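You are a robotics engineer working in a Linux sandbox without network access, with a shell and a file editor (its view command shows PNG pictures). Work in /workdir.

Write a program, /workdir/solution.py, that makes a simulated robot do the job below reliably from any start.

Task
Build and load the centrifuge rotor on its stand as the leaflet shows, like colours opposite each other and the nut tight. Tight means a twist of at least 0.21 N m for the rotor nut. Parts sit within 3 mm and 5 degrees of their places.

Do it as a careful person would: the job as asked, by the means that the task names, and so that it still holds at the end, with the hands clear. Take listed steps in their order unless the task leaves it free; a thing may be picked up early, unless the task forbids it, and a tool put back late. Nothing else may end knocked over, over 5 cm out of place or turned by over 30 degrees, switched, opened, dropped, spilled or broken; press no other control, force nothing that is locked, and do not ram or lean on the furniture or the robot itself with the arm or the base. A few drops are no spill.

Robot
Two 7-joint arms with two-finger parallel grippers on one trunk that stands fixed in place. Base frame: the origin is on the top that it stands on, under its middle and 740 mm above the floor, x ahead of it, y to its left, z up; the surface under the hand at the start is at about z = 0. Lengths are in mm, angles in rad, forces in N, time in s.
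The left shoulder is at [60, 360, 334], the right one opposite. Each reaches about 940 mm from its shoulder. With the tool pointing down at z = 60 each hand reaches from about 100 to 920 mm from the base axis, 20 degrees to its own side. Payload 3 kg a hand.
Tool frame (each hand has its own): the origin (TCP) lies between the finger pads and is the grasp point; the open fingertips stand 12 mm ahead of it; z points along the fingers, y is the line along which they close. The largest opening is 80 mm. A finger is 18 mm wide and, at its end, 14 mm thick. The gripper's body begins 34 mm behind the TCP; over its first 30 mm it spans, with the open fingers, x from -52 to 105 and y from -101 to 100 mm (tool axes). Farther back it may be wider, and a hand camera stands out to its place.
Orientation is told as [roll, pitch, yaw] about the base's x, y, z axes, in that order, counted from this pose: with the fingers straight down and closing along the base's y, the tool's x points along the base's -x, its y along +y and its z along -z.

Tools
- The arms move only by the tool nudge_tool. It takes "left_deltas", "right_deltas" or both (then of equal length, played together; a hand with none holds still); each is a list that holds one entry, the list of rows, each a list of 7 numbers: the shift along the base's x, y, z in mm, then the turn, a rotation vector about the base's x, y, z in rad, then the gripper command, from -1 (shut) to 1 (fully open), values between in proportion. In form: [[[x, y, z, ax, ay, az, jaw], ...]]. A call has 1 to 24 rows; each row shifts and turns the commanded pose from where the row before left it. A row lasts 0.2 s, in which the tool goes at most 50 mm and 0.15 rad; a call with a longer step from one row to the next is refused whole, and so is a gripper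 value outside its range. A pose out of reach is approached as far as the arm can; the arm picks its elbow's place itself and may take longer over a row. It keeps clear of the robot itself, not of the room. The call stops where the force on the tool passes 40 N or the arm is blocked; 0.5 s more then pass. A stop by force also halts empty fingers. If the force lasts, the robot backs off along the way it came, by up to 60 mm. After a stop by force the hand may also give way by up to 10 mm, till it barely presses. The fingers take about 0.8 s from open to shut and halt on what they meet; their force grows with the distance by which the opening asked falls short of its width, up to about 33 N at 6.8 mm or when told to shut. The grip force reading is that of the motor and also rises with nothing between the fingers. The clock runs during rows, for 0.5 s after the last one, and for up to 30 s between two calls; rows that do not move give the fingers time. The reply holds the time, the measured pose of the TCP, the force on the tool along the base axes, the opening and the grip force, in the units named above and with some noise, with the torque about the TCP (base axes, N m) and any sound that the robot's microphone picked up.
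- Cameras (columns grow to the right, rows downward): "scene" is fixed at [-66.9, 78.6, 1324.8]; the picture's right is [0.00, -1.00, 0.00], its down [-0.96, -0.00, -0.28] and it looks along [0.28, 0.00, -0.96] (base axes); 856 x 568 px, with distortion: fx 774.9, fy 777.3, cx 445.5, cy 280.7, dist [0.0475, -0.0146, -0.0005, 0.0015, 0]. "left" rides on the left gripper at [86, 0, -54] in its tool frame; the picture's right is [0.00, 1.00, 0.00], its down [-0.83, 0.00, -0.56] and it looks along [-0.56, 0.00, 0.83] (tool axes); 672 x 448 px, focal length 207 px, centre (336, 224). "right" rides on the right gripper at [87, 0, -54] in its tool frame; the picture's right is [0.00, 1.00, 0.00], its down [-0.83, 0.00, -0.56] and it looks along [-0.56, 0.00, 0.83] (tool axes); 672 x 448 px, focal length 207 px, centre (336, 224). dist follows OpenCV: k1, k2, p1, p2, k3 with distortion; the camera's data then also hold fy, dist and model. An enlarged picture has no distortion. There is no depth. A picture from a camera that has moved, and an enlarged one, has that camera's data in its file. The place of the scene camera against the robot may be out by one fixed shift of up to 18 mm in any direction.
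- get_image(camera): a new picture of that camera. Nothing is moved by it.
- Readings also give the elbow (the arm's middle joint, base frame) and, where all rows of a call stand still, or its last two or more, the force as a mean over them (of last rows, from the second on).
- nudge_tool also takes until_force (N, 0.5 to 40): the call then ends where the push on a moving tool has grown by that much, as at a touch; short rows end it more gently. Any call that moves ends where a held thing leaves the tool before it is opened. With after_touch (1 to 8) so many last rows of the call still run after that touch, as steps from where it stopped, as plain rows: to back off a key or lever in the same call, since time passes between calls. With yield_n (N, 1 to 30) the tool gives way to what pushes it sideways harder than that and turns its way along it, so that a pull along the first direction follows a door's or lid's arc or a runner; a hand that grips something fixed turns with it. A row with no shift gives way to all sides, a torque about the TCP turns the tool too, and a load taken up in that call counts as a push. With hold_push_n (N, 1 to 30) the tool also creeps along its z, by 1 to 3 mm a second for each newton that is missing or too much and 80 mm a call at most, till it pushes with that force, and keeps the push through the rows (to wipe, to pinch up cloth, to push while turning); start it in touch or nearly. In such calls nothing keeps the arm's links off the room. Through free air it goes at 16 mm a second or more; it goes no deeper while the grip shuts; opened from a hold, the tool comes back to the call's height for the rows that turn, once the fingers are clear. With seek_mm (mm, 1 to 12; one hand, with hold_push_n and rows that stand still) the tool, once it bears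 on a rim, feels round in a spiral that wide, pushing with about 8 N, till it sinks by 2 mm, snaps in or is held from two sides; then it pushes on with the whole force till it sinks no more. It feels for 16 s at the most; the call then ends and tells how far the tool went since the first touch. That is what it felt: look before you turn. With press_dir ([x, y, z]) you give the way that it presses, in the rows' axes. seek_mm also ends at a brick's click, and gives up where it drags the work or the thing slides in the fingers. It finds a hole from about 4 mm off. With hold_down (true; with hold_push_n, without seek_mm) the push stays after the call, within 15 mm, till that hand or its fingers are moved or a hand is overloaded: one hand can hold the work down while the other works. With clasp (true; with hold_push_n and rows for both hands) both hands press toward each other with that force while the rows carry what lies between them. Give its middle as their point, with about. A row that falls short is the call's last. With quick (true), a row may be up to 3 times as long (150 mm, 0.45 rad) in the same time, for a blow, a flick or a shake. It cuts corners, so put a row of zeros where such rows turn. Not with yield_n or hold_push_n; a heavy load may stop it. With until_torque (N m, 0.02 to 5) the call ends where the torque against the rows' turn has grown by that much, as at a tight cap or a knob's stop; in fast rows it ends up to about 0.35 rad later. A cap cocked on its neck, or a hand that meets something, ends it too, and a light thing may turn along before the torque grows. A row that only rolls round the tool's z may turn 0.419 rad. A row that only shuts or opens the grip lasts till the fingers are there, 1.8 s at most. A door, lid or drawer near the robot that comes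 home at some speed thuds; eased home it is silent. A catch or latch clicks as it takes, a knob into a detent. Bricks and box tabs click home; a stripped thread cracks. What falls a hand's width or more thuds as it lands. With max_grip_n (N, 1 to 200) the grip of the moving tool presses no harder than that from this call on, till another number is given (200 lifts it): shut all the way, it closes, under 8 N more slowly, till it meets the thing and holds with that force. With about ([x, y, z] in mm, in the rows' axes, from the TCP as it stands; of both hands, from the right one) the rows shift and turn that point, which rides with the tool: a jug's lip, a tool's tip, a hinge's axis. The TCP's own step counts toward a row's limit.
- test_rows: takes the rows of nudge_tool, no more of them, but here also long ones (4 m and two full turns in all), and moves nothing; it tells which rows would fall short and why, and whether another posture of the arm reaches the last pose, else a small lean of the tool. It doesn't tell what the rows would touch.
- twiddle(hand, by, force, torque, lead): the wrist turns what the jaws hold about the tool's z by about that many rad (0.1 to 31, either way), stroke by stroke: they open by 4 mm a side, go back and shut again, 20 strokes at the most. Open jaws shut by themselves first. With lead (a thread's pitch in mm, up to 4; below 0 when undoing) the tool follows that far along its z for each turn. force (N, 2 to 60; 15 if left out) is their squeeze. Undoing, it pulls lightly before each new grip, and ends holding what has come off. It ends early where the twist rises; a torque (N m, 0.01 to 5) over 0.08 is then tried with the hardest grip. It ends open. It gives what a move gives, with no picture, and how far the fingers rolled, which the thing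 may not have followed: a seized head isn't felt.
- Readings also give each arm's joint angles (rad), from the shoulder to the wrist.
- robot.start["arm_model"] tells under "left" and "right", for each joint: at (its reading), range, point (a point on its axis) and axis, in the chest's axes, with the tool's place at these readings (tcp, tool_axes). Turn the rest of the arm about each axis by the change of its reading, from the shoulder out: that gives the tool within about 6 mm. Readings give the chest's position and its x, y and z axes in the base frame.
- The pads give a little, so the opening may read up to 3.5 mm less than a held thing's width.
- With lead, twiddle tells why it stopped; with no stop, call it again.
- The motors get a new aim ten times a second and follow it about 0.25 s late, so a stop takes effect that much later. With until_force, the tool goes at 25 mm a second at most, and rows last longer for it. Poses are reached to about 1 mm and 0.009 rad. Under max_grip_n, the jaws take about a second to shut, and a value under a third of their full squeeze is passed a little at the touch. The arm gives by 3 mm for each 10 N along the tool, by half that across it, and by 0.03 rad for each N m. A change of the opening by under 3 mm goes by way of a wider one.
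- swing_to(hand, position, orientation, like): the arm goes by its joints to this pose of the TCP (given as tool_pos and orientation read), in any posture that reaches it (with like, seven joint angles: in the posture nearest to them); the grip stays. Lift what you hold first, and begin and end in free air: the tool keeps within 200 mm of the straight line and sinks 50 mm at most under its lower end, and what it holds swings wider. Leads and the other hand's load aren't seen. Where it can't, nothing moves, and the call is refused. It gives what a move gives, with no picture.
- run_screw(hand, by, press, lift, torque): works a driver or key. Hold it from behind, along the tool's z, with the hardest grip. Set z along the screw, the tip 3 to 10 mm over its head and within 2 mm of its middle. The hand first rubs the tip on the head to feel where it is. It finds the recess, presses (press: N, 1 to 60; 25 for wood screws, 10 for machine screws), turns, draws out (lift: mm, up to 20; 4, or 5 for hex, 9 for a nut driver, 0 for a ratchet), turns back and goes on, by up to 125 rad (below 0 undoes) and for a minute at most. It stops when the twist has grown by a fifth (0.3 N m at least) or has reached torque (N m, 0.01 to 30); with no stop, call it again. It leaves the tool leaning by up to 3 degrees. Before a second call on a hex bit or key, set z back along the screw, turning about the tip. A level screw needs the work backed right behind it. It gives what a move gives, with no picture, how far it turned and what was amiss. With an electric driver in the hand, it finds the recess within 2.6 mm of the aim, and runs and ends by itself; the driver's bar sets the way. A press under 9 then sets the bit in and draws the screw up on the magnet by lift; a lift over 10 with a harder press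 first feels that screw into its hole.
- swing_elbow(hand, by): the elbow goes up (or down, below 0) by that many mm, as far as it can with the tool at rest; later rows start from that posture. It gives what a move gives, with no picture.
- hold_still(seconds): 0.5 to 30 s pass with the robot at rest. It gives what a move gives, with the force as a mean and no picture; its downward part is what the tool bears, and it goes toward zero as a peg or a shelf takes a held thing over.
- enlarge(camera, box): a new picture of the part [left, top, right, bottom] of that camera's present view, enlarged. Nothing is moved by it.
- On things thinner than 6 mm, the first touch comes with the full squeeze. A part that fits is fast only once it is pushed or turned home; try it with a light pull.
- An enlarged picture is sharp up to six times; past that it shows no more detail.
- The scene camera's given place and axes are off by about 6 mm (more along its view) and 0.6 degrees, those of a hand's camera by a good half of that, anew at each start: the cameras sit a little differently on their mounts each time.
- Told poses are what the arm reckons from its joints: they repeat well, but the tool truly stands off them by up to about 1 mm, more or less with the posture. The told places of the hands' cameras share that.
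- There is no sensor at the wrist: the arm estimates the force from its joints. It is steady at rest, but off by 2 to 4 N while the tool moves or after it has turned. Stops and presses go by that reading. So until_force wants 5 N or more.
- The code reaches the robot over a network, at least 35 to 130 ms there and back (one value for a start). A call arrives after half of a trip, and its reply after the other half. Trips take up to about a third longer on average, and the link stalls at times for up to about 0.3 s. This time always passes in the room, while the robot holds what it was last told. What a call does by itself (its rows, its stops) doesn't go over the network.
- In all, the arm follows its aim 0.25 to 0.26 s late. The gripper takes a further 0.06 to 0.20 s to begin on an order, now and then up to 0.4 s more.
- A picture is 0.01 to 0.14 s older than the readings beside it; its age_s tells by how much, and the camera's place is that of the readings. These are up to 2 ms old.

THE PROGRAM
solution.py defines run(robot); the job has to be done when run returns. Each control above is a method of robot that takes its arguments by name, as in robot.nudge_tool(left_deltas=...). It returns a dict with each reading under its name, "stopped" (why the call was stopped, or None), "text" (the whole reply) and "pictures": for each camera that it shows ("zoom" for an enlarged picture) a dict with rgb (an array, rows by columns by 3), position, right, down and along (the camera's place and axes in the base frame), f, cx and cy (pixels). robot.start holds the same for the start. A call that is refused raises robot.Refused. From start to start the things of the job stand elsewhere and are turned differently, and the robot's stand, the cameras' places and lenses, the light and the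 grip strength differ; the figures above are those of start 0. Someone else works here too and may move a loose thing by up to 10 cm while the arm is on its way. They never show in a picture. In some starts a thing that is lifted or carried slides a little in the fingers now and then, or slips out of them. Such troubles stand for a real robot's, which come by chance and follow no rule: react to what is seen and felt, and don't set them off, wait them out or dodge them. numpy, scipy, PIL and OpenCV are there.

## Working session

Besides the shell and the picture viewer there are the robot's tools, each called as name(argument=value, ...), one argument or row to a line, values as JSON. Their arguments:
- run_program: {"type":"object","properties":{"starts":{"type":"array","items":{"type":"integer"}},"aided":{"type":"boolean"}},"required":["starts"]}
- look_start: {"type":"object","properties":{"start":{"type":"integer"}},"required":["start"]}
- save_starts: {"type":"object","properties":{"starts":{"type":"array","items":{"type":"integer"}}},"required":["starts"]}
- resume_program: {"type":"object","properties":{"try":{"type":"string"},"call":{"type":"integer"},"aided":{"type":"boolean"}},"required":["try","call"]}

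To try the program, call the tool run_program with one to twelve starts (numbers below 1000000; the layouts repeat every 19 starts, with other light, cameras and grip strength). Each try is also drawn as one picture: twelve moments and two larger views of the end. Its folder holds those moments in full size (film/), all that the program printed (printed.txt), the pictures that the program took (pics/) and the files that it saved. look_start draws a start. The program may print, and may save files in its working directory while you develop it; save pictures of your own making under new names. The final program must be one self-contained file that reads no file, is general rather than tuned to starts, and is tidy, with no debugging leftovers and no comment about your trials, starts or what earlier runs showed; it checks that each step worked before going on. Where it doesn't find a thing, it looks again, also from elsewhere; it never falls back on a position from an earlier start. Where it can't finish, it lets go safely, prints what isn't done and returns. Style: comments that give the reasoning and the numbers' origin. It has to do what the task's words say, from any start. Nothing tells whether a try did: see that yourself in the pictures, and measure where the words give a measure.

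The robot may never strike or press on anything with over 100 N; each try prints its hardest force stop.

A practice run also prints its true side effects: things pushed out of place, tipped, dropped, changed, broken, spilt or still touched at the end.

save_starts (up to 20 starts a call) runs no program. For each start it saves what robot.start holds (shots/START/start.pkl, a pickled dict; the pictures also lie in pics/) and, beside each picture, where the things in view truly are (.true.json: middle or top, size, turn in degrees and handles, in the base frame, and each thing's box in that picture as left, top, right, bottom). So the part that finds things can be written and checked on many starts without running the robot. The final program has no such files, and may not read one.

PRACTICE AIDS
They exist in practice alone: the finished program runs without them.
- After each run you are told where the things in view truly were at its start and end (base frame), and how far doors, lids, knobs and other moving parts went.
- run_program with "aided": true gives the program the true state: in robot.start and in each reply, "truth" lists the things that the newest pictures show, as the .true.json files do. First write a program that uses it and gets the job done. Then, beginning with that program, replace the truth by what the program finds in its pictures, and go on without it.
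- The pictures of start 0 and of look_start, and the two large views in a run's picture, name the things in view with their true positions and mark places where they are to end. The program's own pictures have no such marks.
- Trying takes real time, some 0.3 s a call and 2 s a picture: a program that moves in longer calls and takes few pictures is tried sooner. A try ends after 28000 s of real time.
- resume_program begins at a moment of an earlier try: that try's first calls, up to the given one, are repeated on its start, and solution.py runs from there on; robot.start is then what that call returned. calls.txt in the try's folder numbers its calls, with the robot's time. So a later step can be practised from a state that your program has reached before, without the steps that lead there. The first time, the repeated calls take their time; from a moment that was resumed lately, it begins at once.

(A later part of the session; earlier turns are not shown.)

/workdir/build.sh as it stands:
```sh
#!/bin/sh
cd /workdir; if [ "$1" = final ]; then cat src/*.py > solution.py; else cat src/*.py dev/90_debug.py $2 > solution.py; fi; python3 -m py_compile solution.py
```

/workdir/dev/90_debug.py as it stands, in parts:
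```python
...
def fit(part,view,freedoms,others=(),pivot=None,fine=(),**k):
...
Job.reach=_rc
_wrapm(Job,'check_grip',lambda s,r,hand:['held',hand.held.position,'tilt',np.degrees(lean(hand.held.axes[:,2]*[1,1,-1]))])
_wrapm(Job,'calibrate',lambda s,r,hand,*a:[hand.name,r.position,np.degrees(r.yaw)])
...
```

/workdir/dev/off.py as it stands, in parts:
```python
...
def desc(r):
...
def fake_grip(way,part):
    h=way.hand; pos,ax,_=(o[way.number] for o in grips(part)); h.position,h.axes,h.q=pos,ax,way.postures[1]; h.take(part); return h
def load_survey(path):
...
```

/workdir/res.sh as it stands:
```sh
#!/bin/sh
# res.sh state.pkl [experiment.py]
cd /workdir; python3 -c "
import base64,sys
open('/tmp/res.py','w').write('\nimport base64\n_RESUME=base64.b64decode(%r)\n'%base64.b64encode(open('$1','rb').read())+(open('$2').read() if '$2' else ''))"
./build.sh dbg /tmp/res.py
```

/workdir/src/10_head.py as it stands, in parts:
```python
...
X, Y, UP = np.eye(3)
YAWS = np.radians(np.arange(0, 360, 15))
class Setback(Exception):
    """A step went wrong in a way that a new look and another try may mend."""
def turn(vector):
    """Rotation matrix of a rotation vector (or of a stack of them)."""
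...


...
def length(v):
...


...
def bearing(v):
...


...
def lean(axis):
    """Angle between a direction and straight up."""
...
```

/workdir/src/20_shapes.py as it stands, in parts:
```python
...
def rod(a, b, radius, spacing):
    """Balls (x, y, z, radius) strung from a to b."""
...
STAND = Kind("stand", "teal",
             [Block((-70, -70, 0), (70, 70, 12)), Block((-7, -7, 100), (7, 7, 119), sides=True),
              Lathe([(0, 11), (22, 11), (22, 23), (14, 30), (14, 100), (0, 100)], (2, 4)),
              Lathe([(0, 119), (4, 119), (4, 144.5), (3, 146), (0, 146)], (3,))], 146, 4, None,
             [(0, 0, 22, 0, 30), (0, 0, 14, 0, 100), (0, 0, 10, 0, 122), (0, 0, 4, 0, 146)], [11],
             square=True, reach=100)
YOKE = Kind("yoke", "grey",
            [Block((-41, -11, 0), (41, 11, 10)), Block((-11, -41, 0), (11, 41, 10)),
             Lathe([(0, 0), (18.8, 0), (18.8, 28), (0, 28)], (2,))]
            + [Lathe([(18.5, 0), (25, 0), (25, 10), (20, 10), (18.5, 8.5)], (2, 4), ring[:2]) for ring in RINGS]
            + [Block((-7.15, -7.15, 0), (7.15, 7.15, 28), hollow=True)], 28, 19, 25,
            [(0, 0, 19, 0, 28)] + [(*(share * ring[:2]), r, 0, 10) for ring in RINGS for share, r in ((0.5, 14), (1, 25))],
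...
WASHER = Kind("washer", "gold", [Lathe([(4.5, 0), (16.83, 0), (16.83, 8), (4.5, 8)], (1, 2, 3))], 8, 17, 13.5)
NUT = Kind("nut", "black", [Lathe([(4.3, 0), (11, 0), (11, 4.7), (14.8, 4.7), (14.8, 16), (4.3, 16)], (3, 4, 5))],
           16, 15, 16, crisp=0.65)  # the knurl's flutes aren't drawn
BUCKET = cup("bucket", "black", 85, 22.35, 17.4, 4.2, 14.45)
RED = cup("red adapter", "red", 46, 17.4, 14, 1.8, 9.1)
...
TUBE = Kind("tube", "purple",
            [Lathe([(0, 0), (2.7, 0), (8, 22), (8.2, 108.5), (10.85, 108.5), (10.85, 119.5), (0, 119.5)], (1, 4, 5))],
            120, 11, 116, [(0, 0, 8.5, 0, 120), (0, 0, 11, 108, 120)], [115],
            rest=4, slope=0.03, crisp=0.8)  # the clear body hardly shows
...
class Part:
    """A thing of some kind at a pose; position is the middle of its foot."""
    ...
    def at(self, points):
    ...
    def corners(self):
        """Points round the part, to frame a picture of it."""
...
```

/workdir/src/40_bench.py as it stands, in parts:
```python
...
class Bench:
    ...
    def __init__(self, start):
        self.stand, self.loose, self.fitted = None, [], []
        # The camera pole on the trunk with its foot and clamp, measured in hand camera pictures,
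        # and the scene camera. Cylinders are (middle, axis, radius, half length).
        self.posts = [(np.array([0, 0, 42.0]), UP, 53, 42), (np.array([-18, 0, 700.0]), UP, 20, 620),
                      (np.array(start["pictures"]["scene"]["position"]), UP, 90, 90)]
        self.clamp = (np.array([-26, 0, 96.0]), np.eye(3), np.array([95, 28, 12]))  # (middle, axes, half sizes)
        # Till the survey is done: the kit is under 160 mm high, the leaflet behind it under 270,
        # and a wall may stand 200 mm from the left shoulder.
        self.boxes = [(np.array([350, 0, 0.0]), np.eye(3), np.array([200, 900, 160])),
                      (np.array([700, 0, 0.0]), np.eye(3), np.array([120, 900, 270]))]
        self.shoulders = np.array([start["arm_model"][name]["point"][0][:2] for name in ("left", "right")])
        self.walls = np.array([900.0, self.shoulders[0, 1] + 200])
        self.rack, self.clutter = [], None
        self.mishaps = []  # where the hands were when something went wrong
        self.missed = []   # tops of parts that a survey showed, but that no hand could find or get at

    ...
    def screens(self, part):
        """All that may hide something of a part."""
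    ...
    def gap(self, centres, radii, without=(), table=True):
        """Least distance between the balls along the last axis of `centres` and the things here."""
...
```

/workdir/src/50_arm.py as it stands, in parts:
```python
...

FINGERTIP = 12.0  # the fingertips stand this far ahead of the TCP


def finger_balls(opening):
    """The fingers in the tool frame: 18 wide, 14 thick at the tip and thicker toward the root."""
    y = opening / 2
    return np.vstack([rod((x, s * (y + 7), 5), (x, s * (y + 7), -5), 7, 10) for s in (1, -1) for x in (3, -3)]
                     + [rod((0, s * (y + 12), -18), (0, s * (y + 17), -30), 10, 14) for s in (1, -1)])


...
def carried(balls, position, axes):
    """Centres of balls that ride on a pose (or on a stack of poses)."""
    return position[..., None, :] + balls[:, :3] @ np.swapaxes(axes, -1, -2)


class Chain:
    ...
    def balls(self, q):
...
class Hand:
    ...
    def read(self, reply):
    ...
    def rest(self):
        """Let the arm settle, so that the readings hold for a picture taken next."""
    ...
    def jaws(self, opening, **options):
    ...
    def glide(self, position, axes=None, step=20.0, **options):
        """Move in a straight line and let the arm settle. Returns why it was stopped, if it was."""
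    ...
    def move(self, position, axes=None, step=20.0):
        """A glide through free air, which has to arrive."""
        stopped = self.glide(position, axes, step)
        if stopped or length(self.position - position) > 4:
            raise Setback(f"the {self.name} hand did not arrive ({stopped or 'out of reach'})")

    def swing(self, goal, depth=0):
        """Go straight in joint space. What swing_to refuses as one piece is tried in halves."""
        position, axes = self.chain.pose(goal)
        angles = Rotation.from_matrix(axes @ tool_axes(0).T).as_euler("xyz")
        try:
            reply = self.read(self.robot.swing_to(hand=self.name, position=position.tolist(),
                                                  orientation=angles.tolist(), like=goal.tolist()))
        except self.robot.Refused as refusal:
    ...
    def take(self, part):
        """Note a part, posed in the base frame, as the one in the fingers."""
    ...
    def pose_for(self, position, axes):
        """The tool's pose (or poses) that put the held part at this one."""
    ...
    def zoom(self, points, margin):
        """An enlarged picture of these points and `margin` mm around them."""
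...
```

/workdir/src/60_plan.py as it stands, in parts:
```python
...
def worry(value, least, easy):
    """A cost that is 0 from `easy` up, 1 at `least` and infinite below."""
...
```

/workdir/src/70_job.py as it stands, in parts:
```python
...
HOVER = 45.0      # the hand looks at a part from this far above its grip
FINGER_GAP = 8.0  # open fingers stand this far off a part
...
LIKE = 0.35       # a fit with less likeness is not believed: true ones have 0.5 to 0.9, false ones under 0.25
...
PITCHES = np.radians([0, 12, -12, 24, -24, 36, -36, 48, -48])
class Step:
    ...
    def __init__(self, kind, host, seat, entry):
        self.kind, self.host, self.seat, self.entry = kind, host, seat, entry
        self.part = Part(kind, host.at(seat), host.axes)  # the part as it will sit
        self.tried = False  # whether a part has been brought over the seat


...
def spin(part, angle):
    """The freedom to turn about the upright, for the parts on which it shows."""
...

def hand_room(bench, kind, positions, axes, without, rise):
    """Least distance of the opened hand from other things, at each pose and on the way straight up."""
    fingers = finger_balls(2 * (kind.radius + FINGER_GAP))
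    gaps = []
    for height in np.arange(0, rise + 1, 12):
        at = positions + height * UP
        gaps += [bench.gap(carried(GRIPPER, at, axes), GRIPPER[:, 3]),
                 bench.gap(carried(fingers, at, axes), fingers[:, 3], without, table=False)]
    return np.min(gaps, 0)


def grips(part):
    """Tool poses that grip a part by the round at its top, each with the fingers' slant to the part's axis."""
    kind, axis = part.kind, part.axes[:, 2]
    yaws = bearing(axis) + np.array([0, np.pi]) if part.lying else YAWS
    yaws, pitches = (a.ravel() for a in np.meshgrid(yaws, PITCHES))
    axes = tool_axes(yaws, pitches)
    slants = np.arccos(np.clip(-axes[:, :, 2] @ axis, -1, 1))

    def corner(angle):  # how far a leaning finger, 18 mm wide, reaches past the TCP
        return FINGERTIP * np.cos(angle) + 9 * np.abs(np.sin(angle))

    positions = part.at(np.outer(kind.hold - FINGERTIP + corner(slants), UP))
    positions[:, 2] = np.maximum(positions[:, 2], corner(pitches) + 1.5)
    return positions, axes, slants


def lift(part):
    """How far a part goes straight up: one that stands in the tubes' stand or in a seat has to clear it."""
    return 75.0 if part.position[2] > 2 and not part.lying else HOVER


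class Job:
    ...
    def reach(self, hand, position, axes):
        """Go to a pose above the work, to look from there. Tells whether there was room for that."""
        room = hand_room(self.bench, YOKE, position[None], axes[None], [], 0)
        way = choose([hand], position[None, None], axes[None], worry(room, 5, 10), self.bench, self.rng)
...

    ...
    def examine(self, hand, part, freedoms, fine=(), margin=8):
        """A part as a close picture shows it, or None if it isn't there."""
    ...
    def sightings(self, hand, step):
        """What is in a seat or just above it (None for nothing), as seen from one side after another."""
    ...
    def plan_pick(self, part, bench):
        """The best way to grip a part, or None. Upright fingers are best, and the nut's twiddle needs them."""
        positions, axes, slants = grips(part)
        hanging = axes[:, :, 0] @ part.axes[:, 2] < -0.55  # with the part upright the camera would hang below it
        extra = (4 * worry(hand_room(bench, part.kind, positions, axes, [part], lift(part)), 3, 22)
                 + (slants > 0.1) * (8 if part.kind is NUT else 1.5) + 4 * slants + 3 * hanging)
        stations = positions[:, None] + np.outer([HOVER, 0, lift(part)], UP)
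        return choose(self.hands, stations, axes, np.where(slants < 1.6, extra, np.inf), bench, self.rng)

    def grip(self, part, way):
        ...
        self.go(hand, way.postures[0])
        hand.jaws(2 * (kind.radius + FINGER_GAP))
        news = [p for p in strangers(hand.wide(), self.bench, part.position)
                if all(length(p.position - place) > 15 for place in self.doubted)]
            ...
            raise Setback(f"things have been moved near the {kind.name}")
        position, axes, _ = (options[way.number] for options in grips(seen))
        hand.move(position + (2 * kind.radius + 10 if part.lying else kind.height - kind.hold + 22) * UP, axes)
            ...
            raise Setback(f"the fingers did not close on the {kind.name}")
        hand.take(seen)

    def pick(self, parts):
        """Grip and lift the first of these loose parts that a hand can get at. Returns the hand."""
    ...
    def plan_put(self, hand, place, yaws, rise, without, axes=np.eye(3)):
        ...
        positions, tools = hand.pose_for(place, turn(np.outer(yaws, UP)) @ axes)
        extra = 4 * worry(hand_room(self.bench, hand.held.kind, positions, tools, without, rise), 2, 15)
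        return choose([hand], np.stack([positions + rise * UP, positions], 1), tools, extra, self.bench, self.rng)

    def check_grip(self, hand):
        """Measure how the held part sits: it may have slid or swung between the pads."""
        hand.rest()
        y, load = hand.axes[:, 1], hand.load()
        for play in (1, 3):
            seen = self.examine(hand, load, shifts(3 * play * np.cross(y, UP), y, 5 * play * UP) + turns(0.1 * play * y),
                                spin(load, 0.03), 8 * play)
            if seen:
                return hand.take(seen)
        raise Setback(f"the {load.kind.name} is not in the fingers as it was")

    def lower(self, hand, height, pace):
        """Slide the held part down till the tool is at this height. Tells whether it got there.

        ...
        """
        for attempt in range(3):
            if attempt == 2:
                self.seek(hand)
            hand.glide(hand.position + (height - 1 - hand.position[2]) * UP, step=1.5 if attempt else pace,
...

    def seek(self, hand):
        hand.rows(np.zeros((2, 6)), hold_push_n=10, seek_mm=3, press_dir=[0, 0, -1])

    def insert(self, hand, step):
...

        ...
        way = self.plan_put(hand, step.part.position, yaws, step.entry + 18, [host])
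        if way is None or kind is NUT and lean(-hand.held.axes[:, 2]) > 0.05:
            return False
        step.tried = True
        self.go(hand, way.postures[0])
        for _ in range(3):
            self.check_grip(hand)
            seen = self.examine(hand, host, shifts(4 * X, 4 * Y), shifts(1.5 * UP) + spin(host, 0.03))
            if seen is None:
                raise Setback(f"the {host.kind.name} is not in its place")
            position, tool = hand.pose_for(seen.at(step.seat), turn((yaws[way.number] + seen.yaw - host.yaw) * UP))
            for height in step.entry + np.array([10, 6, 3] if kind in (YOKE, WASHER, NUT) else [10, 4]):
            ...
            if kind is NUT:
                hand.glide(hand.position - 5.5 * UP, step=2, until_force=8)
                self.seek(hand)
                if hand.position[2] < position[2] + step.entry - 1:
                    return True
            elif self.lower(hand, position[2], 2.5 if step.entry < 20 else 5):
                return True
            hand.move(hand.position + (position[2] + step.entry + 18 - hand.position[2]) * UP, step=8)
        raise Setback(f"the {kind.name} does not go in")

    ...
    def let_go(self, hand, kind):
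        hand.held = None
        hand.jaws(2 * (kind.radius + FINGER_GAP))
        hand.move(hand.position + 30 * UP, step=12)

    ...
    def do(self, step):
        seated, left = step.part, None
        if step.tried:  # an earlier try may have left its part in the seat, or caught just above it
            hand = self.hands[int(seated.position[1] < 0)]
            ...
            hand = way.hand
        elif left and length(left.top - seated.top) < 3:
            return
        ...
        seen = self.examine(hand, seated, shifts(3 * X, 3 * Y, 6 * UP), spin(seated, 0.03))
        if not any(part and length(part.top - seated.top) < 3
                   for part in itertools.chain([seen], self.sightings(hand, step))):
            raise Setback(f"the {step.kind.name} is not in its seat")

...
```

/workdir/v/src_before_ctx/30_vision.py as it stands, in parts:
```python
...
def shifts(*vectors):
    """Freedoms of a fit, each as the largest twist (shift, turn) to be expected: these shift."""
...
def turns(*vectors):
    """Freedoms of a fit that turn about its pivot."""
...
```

```bash
cd /workdir && cp -r src v/src_ctx5 && python3 - <<'E'
import re
def sub(f,a,b):
    s=open(f).read(); assert s.count(a)==1,(f,a,s.count(a)); open(f,'w').write(s.replace(a,b))
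sub('src/40_bench.py','''        # The camera pole on the trunk with its foot and clamp, measured in hand camera pictures,
        # and the scene camera. Cylinders are (middle, axis, radius, half length).
        self.posts = [(np.array([0, 0, 42.0]), UP, 53, 42), (np.array([-18, 0, 700.0]), UP, 20, 620),
''','''        # The camera pole on the trunk with its foot, neck and clamp, measured in hand camera pictures,
        # and the scene camera. Cylinders are (middle, axis, radius, half length).
        self.posts = [(26 * UP, UP, 52, 26), (68 * UP, UP, 44, 16), (np.array([-18, 0, 700.0]), UP, 20, 620),
''')
sub('src/50_arm.py','''def finger_balls(opening):
    """The fingers in the tool frame: 18 wide, 14 thick at the tip and thicker toward the root."""
    y = opening / 2
    return np.vstack([rod((x, s * (y + 7), 5), (x, s * (y + 7), -5), 7, 10) for s in (1, -1) for x in (3, -3)]
                     + [rod((0, s * (y + 12), -18), (0, s * (y + 17), -30), 10, 14) for s in (1, -1)])
''','''# The shut fingers in the tool frame: 18 wide, 14 thick at the tip and thicker toward the root.
FINGERS = np.vstack([rod((x, s * 7, 5), (x, s * 7, -5), 7, 10) for s in (1, -1) for x in (3, -3)]
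                    + [rod((0, s * 12, -18), (0, s * 17, -30), 10, 14) for s in (1, -1)])


def finger_balls(opening):
    """The fingers at an opening (or at a stack of them)."""
    return FINGERS + np.multiply.outer(opening / 2, np.sign(FINGERS) * [0, 1, 0, 0])
''')
sub('src/50_arm.py','''FINGERTIP = 12.0  # the fingertips stand this far ahead of the TCP


''','''FINGERTIP = 12.0  # the fingertips stand this far ahead of the TCP

''')
sub('src/50_arm.py',"return position[..., None, :] + balls[:, :3] @","return position[..., None, :] + balls[..., :3] @")
sub('src/50_arm.py','''        """A glide through free air, which has to arrive."""
        stopped = self.glide(position, axes, step)
        if stopped or length(self.position - position) > 4:
            raise Setback(f"the {self.name} hand did not arrive ({stopped or 'out of reach'})")
''','''        """A glide through free air, which has to arrive.

        Rows count from the commanded pose, which a push leaves some mm off the true one: a second glide mends that.
        """
        for _ in range(2):
            stopped = self.glide(position, axes, step)
            if stopped:
                raise Setback(f"the {self.name} hand was stopped ({stopped})")
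            if length(self.position - position) < 4:
                return
        raise Setback(f"the {self.name} hand did not arrive")
''')
J='src/70_job.py'
sub(J,"        self.tried = False  # whether a part has been brought over the seat\n","""        self.tries = 0  # how often a part has been brought over the seat

    def met_by(self, part):
        \"\"\"Whether a part, as it was seen, is down in the seat and in its middle.

        The plays of yoke, bucket and adapter can add up to 4 mm, which no further try may take out.
        \"\"\"
        miss = part.top - self.part.top
        return abs(miss[2]) < 2.5 and length(miss[:2]) < 2 + self.tries
""")
sub(J,'''def hand_room(bench, kind, positions, axes, without, rise):
    """Least distance of the opened hand from other things, at each pose and on the way straight up."""
    fingers = finger_balls(2 * (kind.radius + FINGER_GAP))
    gaps = []
''','''def opening_for(kind, aside=0.0):
    """The opening that clears a part which is `aside` mm off the middle between the fingers."""
    return np.minimum(2 * (kind.radius + FINGER_GAP + np.abs(aside)), 80)


def hand_room(bench, opening, positions, axes, without, rise):
    """Least distance of the opened hand from other things, at each pose and on the way straight up."""
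    fingers, gaps = finger_balls(opening), []
''')
sub(J,"bench.gap(carried(fingers, at, axes), fingers[:, 3], without, table=False)]","bench.gap(carried(fingers, at, axes), FINGERS[:, 3], without, table=False)]")
sub(J,'''    """Tool poses that grip a part by the round at its top, each with the fingers' slant to the part's axis."""
    kind, axis = part.kind, part.axes[:, 2]
    yaws = bearing(axis) + np.array([0, np.pi]) if part.lying else YAWS
    yaws, pitches = (a.ravel() for a in np.meshgrid(yaws, PITCHES))
''','''    """Tool poses that grip a part by the round at its top, each with the fingers' slant to the part's axis.

    A flat part in a corner can be gripped from aside: one finger then sweeps it out toward the
    other. The last value is how far that takes it along the closing line.
    """
    kind, axis = part.kind, part.axes[:, 2]
    yaws = bearing(axis) + np.array([0, np.pi]) if part.lying else YAWS
    asides = (35 - kind.radius) * np.array([0, 1, -1] if kind in (WASHER, NUT) and on_bench(part) else [0])
    yaws, pitches, asides = (a.ravel() for a in np.meshgrid(yaws, PITCHES, asides))
''')
sub(J,'''    positions = part.at(np.outer(kind.hold - FINGERTIP + corner(slants), UP))
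    positions[:, 2] = np.maximum(positions[:, 2], corner(pitches) + 1.5)
    return positions, axes, slants
''','''    positions = part.at(np.outer(kind.hold - FINGERTIP + corner(slants), UP)) + asides[:, None] * axes[:, :, 1]
    positions[:, 2] = np.maximum(positions[:, 2], corner(pitches) + 1.5)
    return positions, axes, slants, asides
''')
sub(J,'''def lift(part):
    """How far a part goes straight up: one that stands in the tubes' stand or in a seat has to clear it."""
    return 75.0 if part.position[2] > 2 and not part.lying else HOVER
''','''def lift(part):
    """How far a part goes straight up: one that stands in the tubes' stand or in a seat has to clear it."""
    return HOVER if on_bench(part) else 75.0
''')
sub(J,'''def grips(part):''','''def on_bench(part):
    return part.lying or part.position[2] < 2


def grips(part):''')
sub(J,"room = hand_room(self.bench, YOKE, position[None], axes[None], [], 0)","room = hand_room(self.bench, hand.width, position[None], axes[None], [], 0)")
sub(J,'''        positions, axes, slants = grips(part)
''','''        positions, axes, slants, asides = grips(part)
        room = hand_room(bench, opening_for(part.kind, asides), positions, axes, [part], lift(part))
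''')
sub(J,'''        extra = (4 * worry(hand_room(bench, part.kind, positions, axes, [part], lift(part)), 3, 22)
                 + (slants > 0.1) * (8 if part.kind is NUT else 1.5) + 4 * slants + 3 * hanging)
''','''        extra = (4 * worry(room, 1, 22) + 8 * worry(room, 1, 6) + 6 * (asides != 0)
                 + (slants > 0.1) * (5 if part.kind in (WASHER, NUT) else 1.5) + 4 * slants + 3 * hanging)
''')
sub(J,'''        """The best way to grip a part, or None. Upright fingers are best, and the nut's twiddle needs them."""''',
'''        """The best way to grip a part, or None. Upright fingers are best; washer and nut go on with no others."""''')
sub(J,'''        hand.jaws(2 * (kind.radius + FINGER_GAP))
        news =''','''        aside = grips(part)[3][way.number]
        hand.jaws(opening_for(kind, aside))
        news =''')
sub(J,"position, axes, _ = (options[way.number] for options in grips(seen))","position, axes = (options[way.number] for options in grips(seen)[:2])")
sub(J,"        hand.take(seen)\n\n    def pick","        hand.take(Part(kind, seen.position + aside * axes[:, 1], seen.axes))\n\n    def pick")
sub(J,"hand_room(self.bench, hand.held.kind, positions, tools, without, rise)","hand_room(self.bench, opening_for(hand.held.kind), positions, tools, without, rise)")
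sub(J,'''    def check_grip(self, hand):
        """Measure how the held part sits: it may have slid or swung between the pads."""
        hand.rest()
        y, load = hand.axes[:, 1], hand.load()
        for play in (1, 3):
            seen = self.examine(hand, load, shifts(3 * play * np.cross(y, UP), y, 5 * play * UP) + turns(0.1 * play * y),
                                spin(load, 0.03), 8 * play)
            if seen:
                return hand.take(seen)
        raise Setback(f"the {load.kind.name} is not in the fingers as it was")
''','''    def check_grip(self, hand, trusted):
        """Measure how the held part sits: it may have slid down between the pads, or swung about their line.

        One picture tells depth only to 2 mm or so, which is worse than a trusted grip is known
        beforehand. So a mere slide is the reading of choice, unless a free fit is much more alike.
        """
        hand.rest()
        y, load = hand.axes[:, 1], hand.load()
        others, sunk = [hand.fingers(), *self.bench.screens(load)], Part(load.kind, load.position - 2 * UP, load.axes)
        for play in (1, 3):
            view = hand.zoom(load.corners(), 8 * play)
            slid, slid_like = fit(sunk, view, shifts(3.5 * UP), others, fine=shifts(y) + spin(load, 0.03))
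            free, free_like = fit(load, view, shifts(3 * play * np.cross(y, UP), y, 5 * play * UP) + turns(0.1 * play * y),
                                  others, fine=spin(load, 0.03))
            if trusted and slid_like > max(LIKE, free_like - 0.2):
                return hand.take(slid)
            if free_like > LIKE:
                return hand.take(free)
        raise Setback(f"the {load.kind.name} is not in the fingers as it was")
''')
sub(J,"if way is None or kind is NUT and lean(-hand.held.axes[:, 2]) > 0.05:","if way is None or kind in (WASHER, NUT) and lean(-hand.held.axes[:, 2]) > 0.05:")
sub(J,"        step.tried = True\n","        step.tries += 1\n")
sub(J,'''        for _ in range(3):
            self.check_grip(hand)
''','''        for attempt in range(3):
            self.check_grip(hand, trusted=attempt == 0 and not self.source.lying)
''')
sub(J,'''            position, tool = hand.pose_for(seen.at(step.seat), turn(''','''            if kind is TUBE:  # its tip finds the bore by itself, and so it pulls adapter and bucket to the middle
                seen = host
            position, tool = hand.pose_for(seen.at(step.seat), turn(''')
sub(J,'''                hand.glide(hand.position - 5.5 * UP, step=2, until_force=8)
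                self.seek(hand)
                if hand.position[2] < position[2] + step.entry - 1:
                    return True
            elif self.lower(hand, position[2], 2.5 if step.entry < 20 else 5):
                return True
''','''                arrived = self.perch(hand, position[2] + step.entry)
            else:
                arrived = self.lower(hand, position[2], 2.5 if step.entry < 20 else 5)
            if arrived:
                return True
''')
sub(J,'''    def seek(self, hand):
''','''    def perch(self, hand, height):
        """Set the nut over the spindle's pointed end, which it meets with the tool at this height."""
        hand.glide(hand.position + (height - 2.5 - hand.position[2]) * UP, step=2, until_force=8)
        if hand.position[2] > height - 1:
            self.seek(hand)
        return hand.position[2] <= height - 1

    def seek(self, hand):
''')
sub(J,'''        hand.held = None
        hand.jaws(2 * (kind.radius + FINGER_GAP))''','''        hand.held = None
        hand.jaws(opening_for(kind))''')
sub(J,"                self.check_grip(hand)\n        if hand.held:","                self.check_grip(hand, trusted=False)\n        if hand.held:")
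sub(J,"        if step.tried:  #","        if step.tries:  #")
sub(J,"elif left and length(left.top - seated.top) < 3:","elif left and step.met_by(left):")
sub(J,'''        if not any(part and length(part.top - seated.top) < 3
                   for part in itertools.chain([seen], self.sightings(hand, step))):
''','''        if not any(part and step.met_by(part) for part in itertools.chain([seen], self.sightings(hand, step))):
''')
E
sed -i "s/_wrapm(Job,'check_grip',lambda s,r,hand:/_wrapm(Job,'check_grip',lambda s,r,hand,*a:/" dev/90_debug.py
sed -i "s/pos,ax,_=(o\[way.number\] for o in grips(part))/pos,ax=(o[way.number] for o in grips(part)[:2])/" dev/off.py
./build.sh && sed -n 1,12p dev/load.py; grep -n "perch" -A8 src/70_job.py | head -40; grep -n "nut" runs/031_start41/log.txt | head; awk '/STEP 2 nut/{f=1} /STEP 3/{f=0} f' runs/031_start41/log.txt runs/031_start48/log.txt runs/031_start49/log.txt | cut -c1-250
```

```text
import sys,pickle; sys.path.insert(0,'/workdir')
import importlib, numpy as np, cv2
from mont import mont
def load(s,S):
    D=pickle.load(open(f'/workdir/data/s{s}.pkl','rb'))
    ch={n:S.Chain(D['start'],n) for n in('left','right')}
    views=[]
    for n,p,q,o in D['wide']:
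        a,b=ch[n],ch['left' if n=='right' else 'right']
        balls=np.vstack([np.c_[a.balls(q),a.radius][a.link<=5],np.c_[b.balls(o),b.radius]])
        v=S.Overview(p,D['mount_'+n],balls); v.name,v.q,v.o=n,q,o; views.append(v)
    return D,views
293:    def perch(self, hand, height):
294-        """Set the nut over the spindle's pointed end, which it meets with the tool at this height."""
295-        hand.glide(hand.position + (height - 2.5 - hand.position[2]) * UP, step=2, until_force=8)
296-        if hand.position[2] > height - 1:
297-            self.seek(hand)
298-        return hand.position[2] <= height - 1
299-
300-    def seek(self, hand):
301-        hand.rows(np.zeros((2, 6)), hold_push_n=10, seek_mm=3, press_dir=[0, 0, -1])
--
326:                arrived = self.perch(hand, position[2] + step.entry)
327-            else:
328-                arrived = self.lower(hand, position[2], 2.5 if step.entry < 20 else 5)
329-            if arrived:
330-                return True
331-            hand.move(hand.position + (position[2] + step.entry + 18 - hand.position[2]) * UP, step=8)
332-        raise Setback(f"the {kind.name} does not go in")
333-
334-    def tighten(self, hand, seated):
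6:[100] look_around mounts [[-0.9, -3.0, 2.6, -7.3, -5.7, -1.2], [-0.0, -1.3, 1.5, 1.4, -4.0, 5.3]] [('yoke', 329, 177), ('bucke', 462, -155), ('bucke', 373, -177), ('bucke', 304, -290), ('bucke', 370, -426), ('tube', 467, 311), ('tube', 478, 265), ('red a', 472, -1), ('red a', 185, 38), ('green', 255, -99), ('green', 114, -55), ('washe', 321, 381), ('nut', 100, 171)] stand [365.06, -9.64, 0.0] cpu 34.37
58:[218] STEP 2 nut call 146
59:[218] plan_pick nut [99.54, 171.06, 0.0] right yaw -225.0 lean 0.0 cost 1.55 [0.44, 0.85, 1.02, 2.18, -1.11, 0.79, -0.15] cpu 3.08
60:[231]   fit 23 nut 0.8 top [98.04, 170.94, 16.0] d [-1.5, -0.12, 0.0] turn [0.0, 0.0, 0.0]
65:[244]   fit 24 nut 0.74 top [365.6, -9.17, 179.5] d [0.46, 0.07, -0.3] turn [0.01, -0.01, 0.0]
74:[321]   fit 26 nut 0.8 top [365.36, -9.91, 156.03] d [0.3, -0.26, 0.22] turn [0.0, 0.0, 0.0]
76:[385]   fit 27 nut 0.79 top [365.18, -9.76, 153.16] d [0.12, -0.12, 0.11] turn [0.0, 0.0, 0.0]
79:[423]   fit 28 nut 0.81 top [365.25, -9.92, 151.84] d [0.2, -0.28, -0.16] turn [0.0, 0.0, 0.0]
81:[426]   fit 29 nut 0.79 top [364.78, -10.08, 152.68] d [-0.27, -0.43, 0.68] turn [0.0, 0.0, 0.0]
259:[892] PRINT The rotor is built and loaded, and its nut is tight.
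[218] STEP 2 nut call 146
[218] plan_pick nut [99.54, 171.06, 0.0] right yaw -225.0 lean 0.0 cost 1.55 [0.44, 0.85, 1.02, 2.18, -1.11, 0.79, -0.15] cpu 3.08
[231]   fit 23 nut 0.8 top [98.04, 170.94, 16.0] d [-1.5, -0.12, 0.0] turn [0.0, 0.0, 0.0]
[233]   glide right at [97.5, 170.6, 37.7] miss [-0.54, -0.34, -0.3] rot [-0.04, -0.2, 0.05] F [-1.3, 0.5, 0.5] w 46.5
[235]   glide right at [98.5, 171.1, 16.5] miss [0.46, 0.16, 0.5] rot [-0.04, -0.2, 0.05] F [1.6, -0.8, 0.0] w 46.5
[237]   glide right at [98.2, 170.7, 60.7] miss [-0.3, -0.4, -0.8] rot 0 F [1.4, -0.5, -0.9] w 29.2
[237] plan_put held [-0.26, 0.47, 16.5] right yaw 44.92 lean 0.21 cost 0.58 [0.85, 0.01, 0.0, 2.51, -0.0, 0.63, 0.07] cpu 0.06
[244]   fit 24 nut 0.74 top [365.6, -9.17, 179.5] d [0.46, 0.07, -0.3] turn [0.01, -0.01, 0.0]
[244] check_grip held [-0.64, 0.19, 16.8] tilt 0.22 cpu 0.55
[244]   fit 25 yoke 0.65 top [365.46, -9.24, 127.6] d [0.4, 0.4, -0.4] turn [0.0, 0.0, 0.02]
[247]   glide right at [365.2, -10.6, 172.5] miss [0.05, -0.83, 0.1] rot [-0.03, -0.05, -0.3] F [-1.0, -0.4, -1.4] w 29.2
[248]   glide right at [365.5, -9.5, 168.7] miss [0.35, 0.27, 0.3] rot [-0.07, -0.01, 0.16] F [1.6, -0.6, 1.1] w 29.2
[249]   glide right at [364.7, -9.1, 165.5] miss [-0.45, 0.67, 0.1] rot [-0.07, -0.01, 0.16] F [-0.1, -1.4, 1.3] w 29.2
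[250]   STOP right stopped in row 3 (right hand): the force on the tool changed by as much as was asked; the commanded pose now lies on the row's line, as far along as the tool got [365.2, -9.8, 160.3] F [-0.3, 0.4, -1.6] w 29.2 []
[250]   glide right at [365.2, -9.8, 160.3] miss [0.5, -0.7, 0.3] rot 0 F [-0.3, 0.4, -1.6] w 29.2
[256]   STOP right stopped in row 2 (right hand): it sank and bears again, or is held from two sides; the commanded pose is now the measured one [365.6, -10.1, 160.3] F [-2.5, 1.5, -3.5] w 29.2 []
[321]   fit 26 nut 0.8 top [365.36, -9.91, 156.03] d [0.3, -0.26, 0.22] turn [0.0, 0.0, 0.0]
[322]   glide right at [364.8, -9.8, 155.9] miss [-0.2, -0.1, -0.13] rot 0 F [0.5, 0.3, -1.6] w 45.1
[385]   fit 27 nut 0.79 top [365.18, -9.76, 153.16] d [0.12, -0.12, 0.11] turn [0.0, 0.0, 0.0]
[387]   glide right at [364.5, -10.0, 153.5] miss [-0.1, -0.1, 0.34] rot 0 F [-2.0, 1.8, -2.4] w 44.9
[423]   STOP right the twist at the wrist rose to the torque asked for [365.4, -10.0, 152.0] F [-0.3, 1.0, -3.2] w 44.4 []
[423]   fit 28 nut 0.81 top [365.25, -9.92, 151.84] d [0.2, -0.28, -0.16] turn [0.0, 0.0, 0.0]
[426]   glide right at [364.9, -9.5, 182.1] miss [-0.5, 0.5, 0.1] rot 0 F [-2.1, 0.6, -4.3] w 45.5
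[426]   fit 29 nut 0.79 top [364.78, -10.08, 152.68] d [-0.27, -0.43, 0.68] turn [0.0, 0.0, 0.0]
[246] STEP 2 nut call 151
[246] plan_pick nut [205.94, 215.57, 0.0] right yaw -270.0 lean 0.0 cost 0.0 [1.32, 0.57, 0.0, 2.04, 0.0, 0.53, -0.25] cpu 0.57
[256]   fit 23 nut 0.85 top [204.85, 215.18, 16.0] d [-1.1, -0.39, 0.0] turn [0.0, 0.0, 0.0]
[259]   glide right at [204.8, 214.8, 39.1] miss [-0.05, -0.38, 1.1] rot [0.11, -0.11, 0.01] F [-1.4, -1.3, -0.7] w 46.4
[262]   glide right at [204.8, 214.9, 15.2] miss [-0.05, -0.28, -0.8] rot [-0.11, 0.4, 0.01] F [-0.6, 1.4, 0.9] w 46.4
[265]   glide right at [205.2, 214.8, 59.2] miss [0.4, -0.1, -1.0] rot 0 F [2.7, 0.7, -0.4] w 28.5
[265] plan_put held [-0.31, -0.15, 15.2] right yaw 60.03 lean 0.42 cost 0.75 [0.97, 0.21, -0.0, 2.23, 0.01, 0.7, -0.08] cpu 0.04
[270]   fit 24 nut 0.79 top [365.36, 90.68, 179.36] d [0.37, 0.76, -0.54] turn [0.05, -0.03, -0.0]
[270] check_grip held [-1.17, -0.11, 15.73] tilt 0.44 cpu 0.37
[270]   fit 25 yoke 0.62 top [364.81, 89.88, 127.49] d [-0.43, -0.4, -0.51] turn [0.0, 0.0, 0.01]
[273]   glide right at [363.6, 88.8, 171.8] miss [-0.65, -0.1, 0.57] rot [0.16, -0.29, 0.06] F [1.0, 1.3, -1.1] w 28.5
[274]   glide right at [364.8, 88.8, 166.6] miss [0.55, -0.1, -0.63] rot [0.16, -0.29, 0.06] F [1.8, 1.5, 2.4] w 28.5
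[275]   glide right at [364.1, 88.9, 164.7] miss [-0.15, 0.0, 0.47] rot [-0.41, 0.1, 0.06] F [1.9, 0.9, 1.1] w 28.5
[277]   STOP right stopped in row 4 (right hand): the force on the tool changed by as much as was asked; the commanded pose now lies on the row's line, as far along as the tool got [364.8, 89.6, 158.4] F [0.6, 0.2, -0.3] w 28.5 []
[277]   glide right at [364.8, 89.6, 158.4] miss [0.7, 0.7, -0.8] rot 0 F [0.6, 0.2, -0.3] w 28.5
[295]   glide right at [371.0, 88.4, 175.0] miss [-0.1, -0.9, -4.23] rot 0 F [2.0, 1.3, -2.8] w 28.5
[295] PRINT Setback at the nut: the right hand did not arrive (out of reach).
[300]   glide right at [370.9, 88.6, 270.7] miss [-0.1, 0.2, 0.7] rot 0 F [-2.0, -1.1, -0.6] w 28.5
[300] plan_put held [-1.17, -0.11, 15.73] right yaw -254.99 lean 0.44 cost 0.02 [1.3, 0.68, 0.0, 1.82, 0.01, 0.65, -0.53] cpu 0.06
[304]   fit 26 nut 0.75 top [229.98, 263.79, 61.11] d [0.27, 0.1, 0.05] turn [-0.09, -0.02, 0.0]
[304] check_grip held [-1.17, -0.39, 15.68] tilt 0.41 cpu 0.29
[306]   glide right at [229.9, 262.9, 50.5] miss [-0.12, 0.09, -0.19] rot [-0.17, 0.07, 0.01] F [-0.8, -2.6, 2.5] w 28.5
[308]   STOP right stopped in row 11 (right hand): the force on the tool changed by as much as was asked; the commanded pose now lies on the row's line, as far along as the tool got [230.4, 263.1, 14.9] F [-1.3, -0.5, -0.6] w 28.5 []
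[308]   glide right at [230.4, 263.1, 14.9] miss [0.38, 0.29, 1.21] rot [0.36, 0.1, 0.01] F [-1.3, -0.5, -0.6] w 28.5
[311]   glide right at [230.3, 262.6, 44.6] miss [-0.1, -0.5, -0.2] rot 0 F [-1.1, 1.4, -3.6] w 45.6
[311] put_down [230.0, 264.0, 0.0] cpu 0.53
[361] look_around mounts [[0.8, -1.1, 0.1, 4.3, 0.9, 10.3], [-1.4, 0.3, -1.7, -3.5, 1.7, -5.7]] [('bucke', 199, -135), ('bucke', 487, -194), ('bucke', 276, -223), ('bucke', 377, -55), ('tube', 498, 383), ('tube', 491, 431), ('red a', 391, -266), ('re
[361] plan_pick bucket LATER [376.52, -55.49, 0.0] right yaw 60.0 lean 0.0 cost 0.0 [0.77, 0.07, 0.0, 2.6, -0.0, 0.47, -0.28] cpu 0.6
[361] plan_pick red adapter LATER [229.2, -52.25, 0.0] left yaw -75.0 lean 0.0 cost 0.0 [1.18, 0.19, 0.0, 2.58, -0.0, 0.37, -0.13] cpu 0.76
[361] plan_pick green adapter LATER [223.0, 70.65, 0.0] right yaw 45.0 lean 0.0 cost 1.91 [1.21, 0.22, 0.0, 2.53, 0.0, 0.39, 0.42] cpu 0.51
[361] STEP 2 nut call 221
[392]   fit 27 nut 0.26 top [364.29, 92.03, 147.47] d [-0.95, 1.76, -7.53] turn [0.0, 0.0, 0.0]
[396]   fit 28 nut 0.28 top [368.03, 92.37, 150.48] d [2.79, 2.09, -4.52] turn [0.0, 0.0, 0.0]
[400]   fit 29 nut 0.18 top [366.61, 90.25, 145.73] d [1.37, -0.02, -9.27] turn [0.0, 0.0, 0.0]
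[400] plan_pick nut [230.61, 263.59, 0.0] right yaw -255.0 lean 0.0 cost 0.02 [1.3, 0.68, 0.0, 1.82, 0.0, 0.64, -0.53] cpu 0.51
[410]   fit 30 nut 0.8 top [230.37, 263.21, 16.0] d [-0.24, -0.38, 0.0] turn [0.0, 0.0, 0.0]
[412]   glide right at [230.7, 263.7, 37.6] miss [0.33, 0.49, -0.4] rot [-0.3, 0.22, -0.03] F [-1.3, -0.2, -1.6] w 45.6
[414]   glide right at [230.0, 262.9, 15.8] miss [-0.37, -0.31, -0.2] rot [-0.25, -0.18, -0.03] F [0.2, 0.2, 0.5] w 45.6
[418]   glide right at [230.3, 262.4, 60.8] miss [0.0, -0.6, -0.2] rot 0 F [-0.6, 0.4, -2.2] w 28.5
[418] plan_put held [-0.25, -0.05, 16.0] right yaw 59.99 lean 0.32 cost 0.57 [0.98, 0.21, 0.0, 2.23, -0.01, 0.71, -0.07] cpu 0.05
[421]   fit 31 nut 0.73 top [365.75, 91.32, 179.53] d [0.66, 0.92, -0.97] turn [-0.38, 0.22, -0.0]
[421] check_grip held [-1.26, -0.16, 16.97] tilt 0.31 cpu 0.26
[421]   fit 32 yoke 0.63 top [364.75, 89.79, 127.7] d [-0.49, -0.49, -0.3] turn [0.0, 0.0, 0.04]
[424]   glide right at [363.7, 88.3, 172.3] miss [-0.19, -0.46, -0.36] rot [-0.31, 0.11, -0.44] F [2.5, 1.4, 2.3] w 28.5
[424]   glide right at [364.4, 88.9, 168.4] miss [0.51, 0.14, -0.26] rot [0.18, 0.16, 0.08] F [0.8, 2.5, 0.1] w 28.5
[426]   glide right at [364.0, 89.2, 166.3] miss [0.11, 0.44, 0.64] rot [0.18, 0.16, 0.19] F [-0.6, 2.6, 0.3] w 28.5
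[427]   STOP right stopped in row 4 (right hand): the force on the tool changed by as much as was asked; the commanded pose now lies on the row's line, as far along as the tool got [364.7, 89.5, 159.6] F [1.1, -0.3, 0.9] w 28.5 []
[427]   glide right at [364.7, 89.5, 159.6] miss [0.7, 0.3, -1.2] rot 0 F [1.1, -0.3, 0.9] w 28.5
[432]   STOP right stopped in row 2 (right hand): it sank and bears again, or is held from two sides; the commanded pose is now the measured one [364.7, 89.5, 159.6] F [1.1, 1.2, -0.4] w 28.5 []
[436]   STOP right stopped in row 5 (right hand): the force on the tool passed its limit at 44 N (the readings are from after the stop); the commanded pose is now the measured one [365.1, 90.0, 158.8] F [4.5, 1.7, 2.9] w 28.5 []
[496]   fit 33 nut 0.75 top [365.49, 89.28, 155.47] d [0.25, -0.99, 0.64] turn [0.0, 0.0, 0.0]
[498]   glide right at [364.3, 90.1, 155.5] miss [-0.4, 0.1, 0.03] rot 0 F [4.3, 0.9, 0.4] w 44.5
[560]   fit 34 nut 0.77 top [365.24, 89.49, 152.79] d [-0.0, -0.78, 0.3] turn [0.0, 0.0, 0.0]
[562]   glide right at [364.8, 89.6, 152.3] miss [0.0, 0.2, -0.49] rot 0 F [4.6, 1.2, 0.4] w 44.5
[598]   STOP right the twist at the wrist rose to the torque asked for [364.8, 89.2, 151.4] F [1.1, -0.1, 1.3] w 44.5 []
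[598]   fit 35 nut 0.78 top [364.96, 90.02, 151.43] d [-0.28, -0.26, -0.57] turn [0.0, 0.0, 0.0]
[601]   glide right at [364.5, 89.1, 180.9] miss [-0.3, -0.1, -0.4] rot 0 F [0.4, -1.0, 0.1] w 45.6
[601]   fit 36 nut 0.81 top [364.98, 89.86, 151.72] d [-0.26, -0.42, -0.28] turn [0.0, 0.0, 0.0]
[187] STEP 2 nut call 124
[187] plan_pick nut [256.93, 376.51, 0.0] right yaw -225.0 lean 0.0 cost 2.02 [0.76, 1.33, 1.01, 1.09, -1.07, 1.21, -0.66] cpu 2.81
[198]   fit 21 nut 0.83 top [256.79, 377.57, 16.0] d [-0.14, 1.06, 0.0] turn [0.0, 0.0, 0.0]
[200]   glide right at [256.2, 378.3, 37.3] miss [-0.59, 0.73, -0.7] rot [-0.08, 0.08, 0.1] F [-2.5, 1.6, -0.9] w 46.3
[201]   glide right at [256.8, 377.6, 16.9] miss [0.01, 0.03, 0.9] rot [-0.04, 0.04, 0.1] F [0.3, -0.6, 1.7] w 46.3
[204]   glide right at [257.0, 376.8, 61.2] miss [0.0, -0.8, -0.6] rot 0 F [0.9, 0.9, -0.8] w 28.4
[204] plan_put held [-0.13, 0.17, 16.8] right yaw 44.6 lean 0.0 cost 0.47 [0.85, 0.0, -0.0, 2.51, 0.0, 0.63, 0.08] cpu 0.05
[210]   fit 22 nut 0.78 top [365.64, -9.35, 179.83] d [0.86, 0.54, -0.07] turn [0.11, -0.12, 0.0]
[210] check_grip held [-1.17, -0.06, 16.87] tilt 0.16 cpu 0.33
[210]   fit 23 yoke 0.66 top [364.72, -9.28, 127.91] d [-0.54, 0.63, -0.09] turn [0.0, 0.0, 0.15]
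[212]   glide right at [363.9, -10.0, 173.2] miss [0.02, 0.02, 0.42] rot [0.03, -0.2, 0.05] F [2.8, -2.1, 0.9] w 28.4
[214]   glide right at [364.3, -10.1, 168.8] miss [0.42, -0.08, 0.02] rot [0.12, 0.29, -0.46] F [2.5, -2.7, -0.3] w 28.4
[214]   glide right at [364.2, -9.7, 165.4] miss [0.32, 0.32, -0.38] rot [0.07, -0.24, 0.17] F [2.1, -2.3, 1.4] w 28.4
[216]   glide right at [364.7, -10.1, 160.4] miss [0.5, -0.4, 0.5] rot 0 F [1.5, -1.6, 0.1] w 28.4
[221]   STOP right stopped in row 2 (right hand): it sank and bears again, or is held from two sides; the commanded pose is now the measured one [364.7, -10.1, 160.4] F [0.1, 2.0, -2.5] w 28.3 []
[285]   fit 24 nut 0.75 top [364.86, -9.71, 156.23] d [-0.4, 0.19, 0.18] turn [0.0, 0.0, 0.0]
[287]   glide right at [365.4, -9.9, 156.2] miss [0.0, 0.0, -0.03] rot 0 F [1.8, -2.2, -3.1] w 44.6
[349]   fit 25 nut 0.78 top [365.02, -10.12, 153.0] d [-0.24, -0.21, -0.24] turn [0.0, 0.0, 0.0]
[350]   glide right at [365.1, -10.0, 152.4] miss [0.0, 0.0, -0.6] rot 0 F [1.9, -1.6, -2.7] w 44.6
[421]   STOP right the twist at the wrist rose to the torque asked for [364.9, -9.5, 152.1] F [0.0, 1.7, -1.3] w 44.3 []
[421]   fit 26 nut 0.81 top [365.26, -10.08, 151.81] d [0.01, -0.17, -0.19] turn [0.0, 0.0, 0.0]
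[424]   glide right at [364.9, -9.8, 182.2] miss [0.0, -0.6, 0.0] rot 0 F [-1.1, 2.1, -1.4] w 46.3
[424]   fit 27 nut 0.79 top [365.35, -10.56, 152.54] d [0.09, -0.66, 0.54] turn [0.0, 0.0, 0.0]
```

```bash
cd /workdir && ls data; cat > /tmp/p5.py <<'E'
exec(open('/workdir/dev/off.py').read())
import json,time
for s in [15,1,9,16,12,14,8,13]:
    seen={}
    for f in glob.glob('/workdir/shots/%d/**/*.true.json'%s,recursive=True):
        T=json.load(open(f)); T=T.get('things',T) if isinstance(T,dict) else T
        for t in T:
            c=t.get('centre') or t.get('middle')
            if c: seen[(t['name'],tuple(np.round(c).astype(int).tolist()))]=t
    class R: start=pickle.load(open('/workdir/shots/%d/start.pkl'%s,'rb')); Refused=KeyError
    job=Job(R); b=job.bench; b.boxes=[]
    M={'rotor bucket':BUCKET,'tube adapter':RED,'clamp washer':WASHER,'rotor nut':NUT}
    for (n,c),t in seen.items():
        if n in M: b.loose.append(Part(M[n],[c[0],c[1],0]))
        elif 'stand' in n and 'rotor' in n: b.stand=Part(STAND,[c[0],c[1],0])
        elif 'yoke' in n: b.loose.append(Part(YOKE,[c[0],c[1],0],turn(np.radians(t['yaw'])*UP)))
    for p in b.loose:
        if length(p.position)<190:
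            t=time.time(); w=job.plan_pick(p,b)
            pos,ax,sl,asd=grips(p)
            print(s,p.kind.name,p.position,desc(w),'aside',w and asd[w.number],'room',w and hand_room(b,opening_for(p.kind,asd[w.number]),pos[w.number][None],ax[w.number][None],[p],45).round(1),'%.0fs'%(time.time()-t),flush=True)
E
python3 /tmp/p5.py
```

```text
s19.pkl
s20.pkl
s21.pkl
s22.pkl
s23.pkl
s24.pkl
s25.pkl
s26.pkl
s27.pkl
s28.pkl
s29.pkl
s30.pkl
s31.pkl
s32.pkl
s33.pkl
s34.pkl
s35.pkl
s36.pkl
s37.pkl
15 washer [86. 16.  0.] right yaw 60 lean 48 camz 0.74 cost 20.1 q [ 1.38  0.47 -0.03  2.23  0.25  1.26  0.12] aside -18 room [3.3] 1s
15 bucket [  80. -135.    0.] left yaw -45 lean 24 camz 0.41 cost 4.0 q [ 0.48  0.57  1.    2.16 -0.25  1.01  0.87] aside 0.0 room [31.1] 2s
15 red adapter [159. -83.   0.] left yaw -165 lean 0 camz 0.00 cost 1.1 q [ 0.44  0.33  0.82  2.52 -0.58  0.46 -1.12] aside 0.0 room [22.2] 1s
15 nut [138. 118.   0.] right yaw 90 lean 0 camz 0.00 cost 1.2 q [ 0.52  0.54  0.79  2.38 -0.83  0.51  0.42] aside 0 room [34.] 2s
1 washer [90. 62.  0.] right yaw -105 lean 24 camz -0.41 cost 10.5 q [ 0.27  0.9   1.15  2.28 -0.84  1.14 -2.38] aside 0 room [7.9] 3s
1 red adapter [   9. -133.    0.] left yaw -135 lean 24 camz 0.41 cost 5.0 q [ 2.75  0.75 -1.02  2.13  0.47  1.01 -0.94] aside 0.0 room [32.] 2s
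1 bucket [164.  -4.   0.] right yaw 45 lean 0 camz 0.00 cost 0.9 q [ 1.29 -0.1   0.    2.82 -0.    0.42  0.5 ] aside 0.0 room [30.7] 0s
1 red adapter [  96. -159.    0.] left yaw -60 lean 0 camz 0.00 cost 1.9 q [ 0.26  0.96  1.23  2.23 -1.21  0.97  1.22] aside 0.0 room [24.4] 2s
9 red adapter [ 139. -105.    0.] left yaw -105 lean 0 camz 0.00 cost 1.3 q [ 0.3   0.51  1.01  2.43 -0.84  0.59  0.15] aside 0.0 room [23.6] 2s
9 bucket [97. -1.  0.] left yaw -180 lean 0 camz 0.00 cost 2.0 q [-0.48  0.36  1.79  2.8  -0.72  0.54 -1.17] aside 0.0 room [18.] 3s
16 red adapter [120. 104.   0.] right yaw -270 lean 0 camz 0.00 cost 1.6 q [ 0.18  0.67  1.16  2.42 -1.04  0.72  0.58] aside 0.0 room [21.5] 2s
16 bucket [173. -15.   0.] right yaw 60 lean 0 camz -0.00 cost 0.4 q [ 1.25 -0.12 -0.    2.84  0.    0.41  0.21] aside 0.0 room [21.7] 0s
16 red adapter [ 90. -45.   0.] left yaw -15 lean 24 camz 0.41 cost 7.3 q [ 0.02  0.62  1.22  2.57 -0.4   0.63  1.34] aside 0.0 room [5.] 2s
16 red adapter [  26. -126.    0.] left yaw -30 lean 36 camz 0.59 cost 4.7 q [1.02 0.47 0.47 2.18 0.37 0.96 0.69] aside 0.0 room [23.5] 2s
12 bucket [104. -65.   0.] left yaw -195 lean 0 camz 0.00 cost 1.9 q [-0.09  0.62  1.44  2.56 -0.99  0.76 -1.25] aside 0.0 room [23.9] 2s
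14 bucket [106. -54.   0.] right yaw -255 lean 0 camz 0.00 cost 1.8 q [ 1.61 -0.27 -0.24  3.01 -0.17  0.41 -0.3 ] aside 0.0 room [23.8] 2s
8 red adapter [  87. -141.    0.] left yaw -150 lean 0 camz -0.00 cost 2.9 q [ 0.21  0.98  1.27  2.28 -1.25  0.99 -0.31] aside 0.0 room [13.9] 2s
13 red adapter [ 119. -141.    0.] left yaw -120 lean 0 camz 0.00 cost 1.5 q [ 0.32  0.68  1.07  2.31 -0.97  0.73  0.01] aside 0.0 room [36.] 2s
13 nut [167.  76.   0.] right yaw 75 lean 0 camz 0.00 cost 0.8 q [ 0.76  0.35  0.48  2.53 -0.5   0.34  0.38] aside 0 room [34.] 2s
```

```bash
cd /workdir && cat > /tmp/exp.py <<'E'
def _experiment(job):
    job.do(job.steps[0]); job.bench.fitted.append(job.steps.pop(0).part)
    job.do(job.steps[0])
E
sed -n 100,106p runs/031_start53/calls.txt | cut -c1-200; ./res.sh runs/031_start53/state_103.pkl /tmp/exp.py
```

```text
100 156.7 s nudge_tool
101 157.7 s nudge_tool
102 159.0 s nudge_tool
103 159.1 s enlarge
104 163.7 s nudge_tool
105 165.7 s swing_to
106 167.6 s swing_to
```

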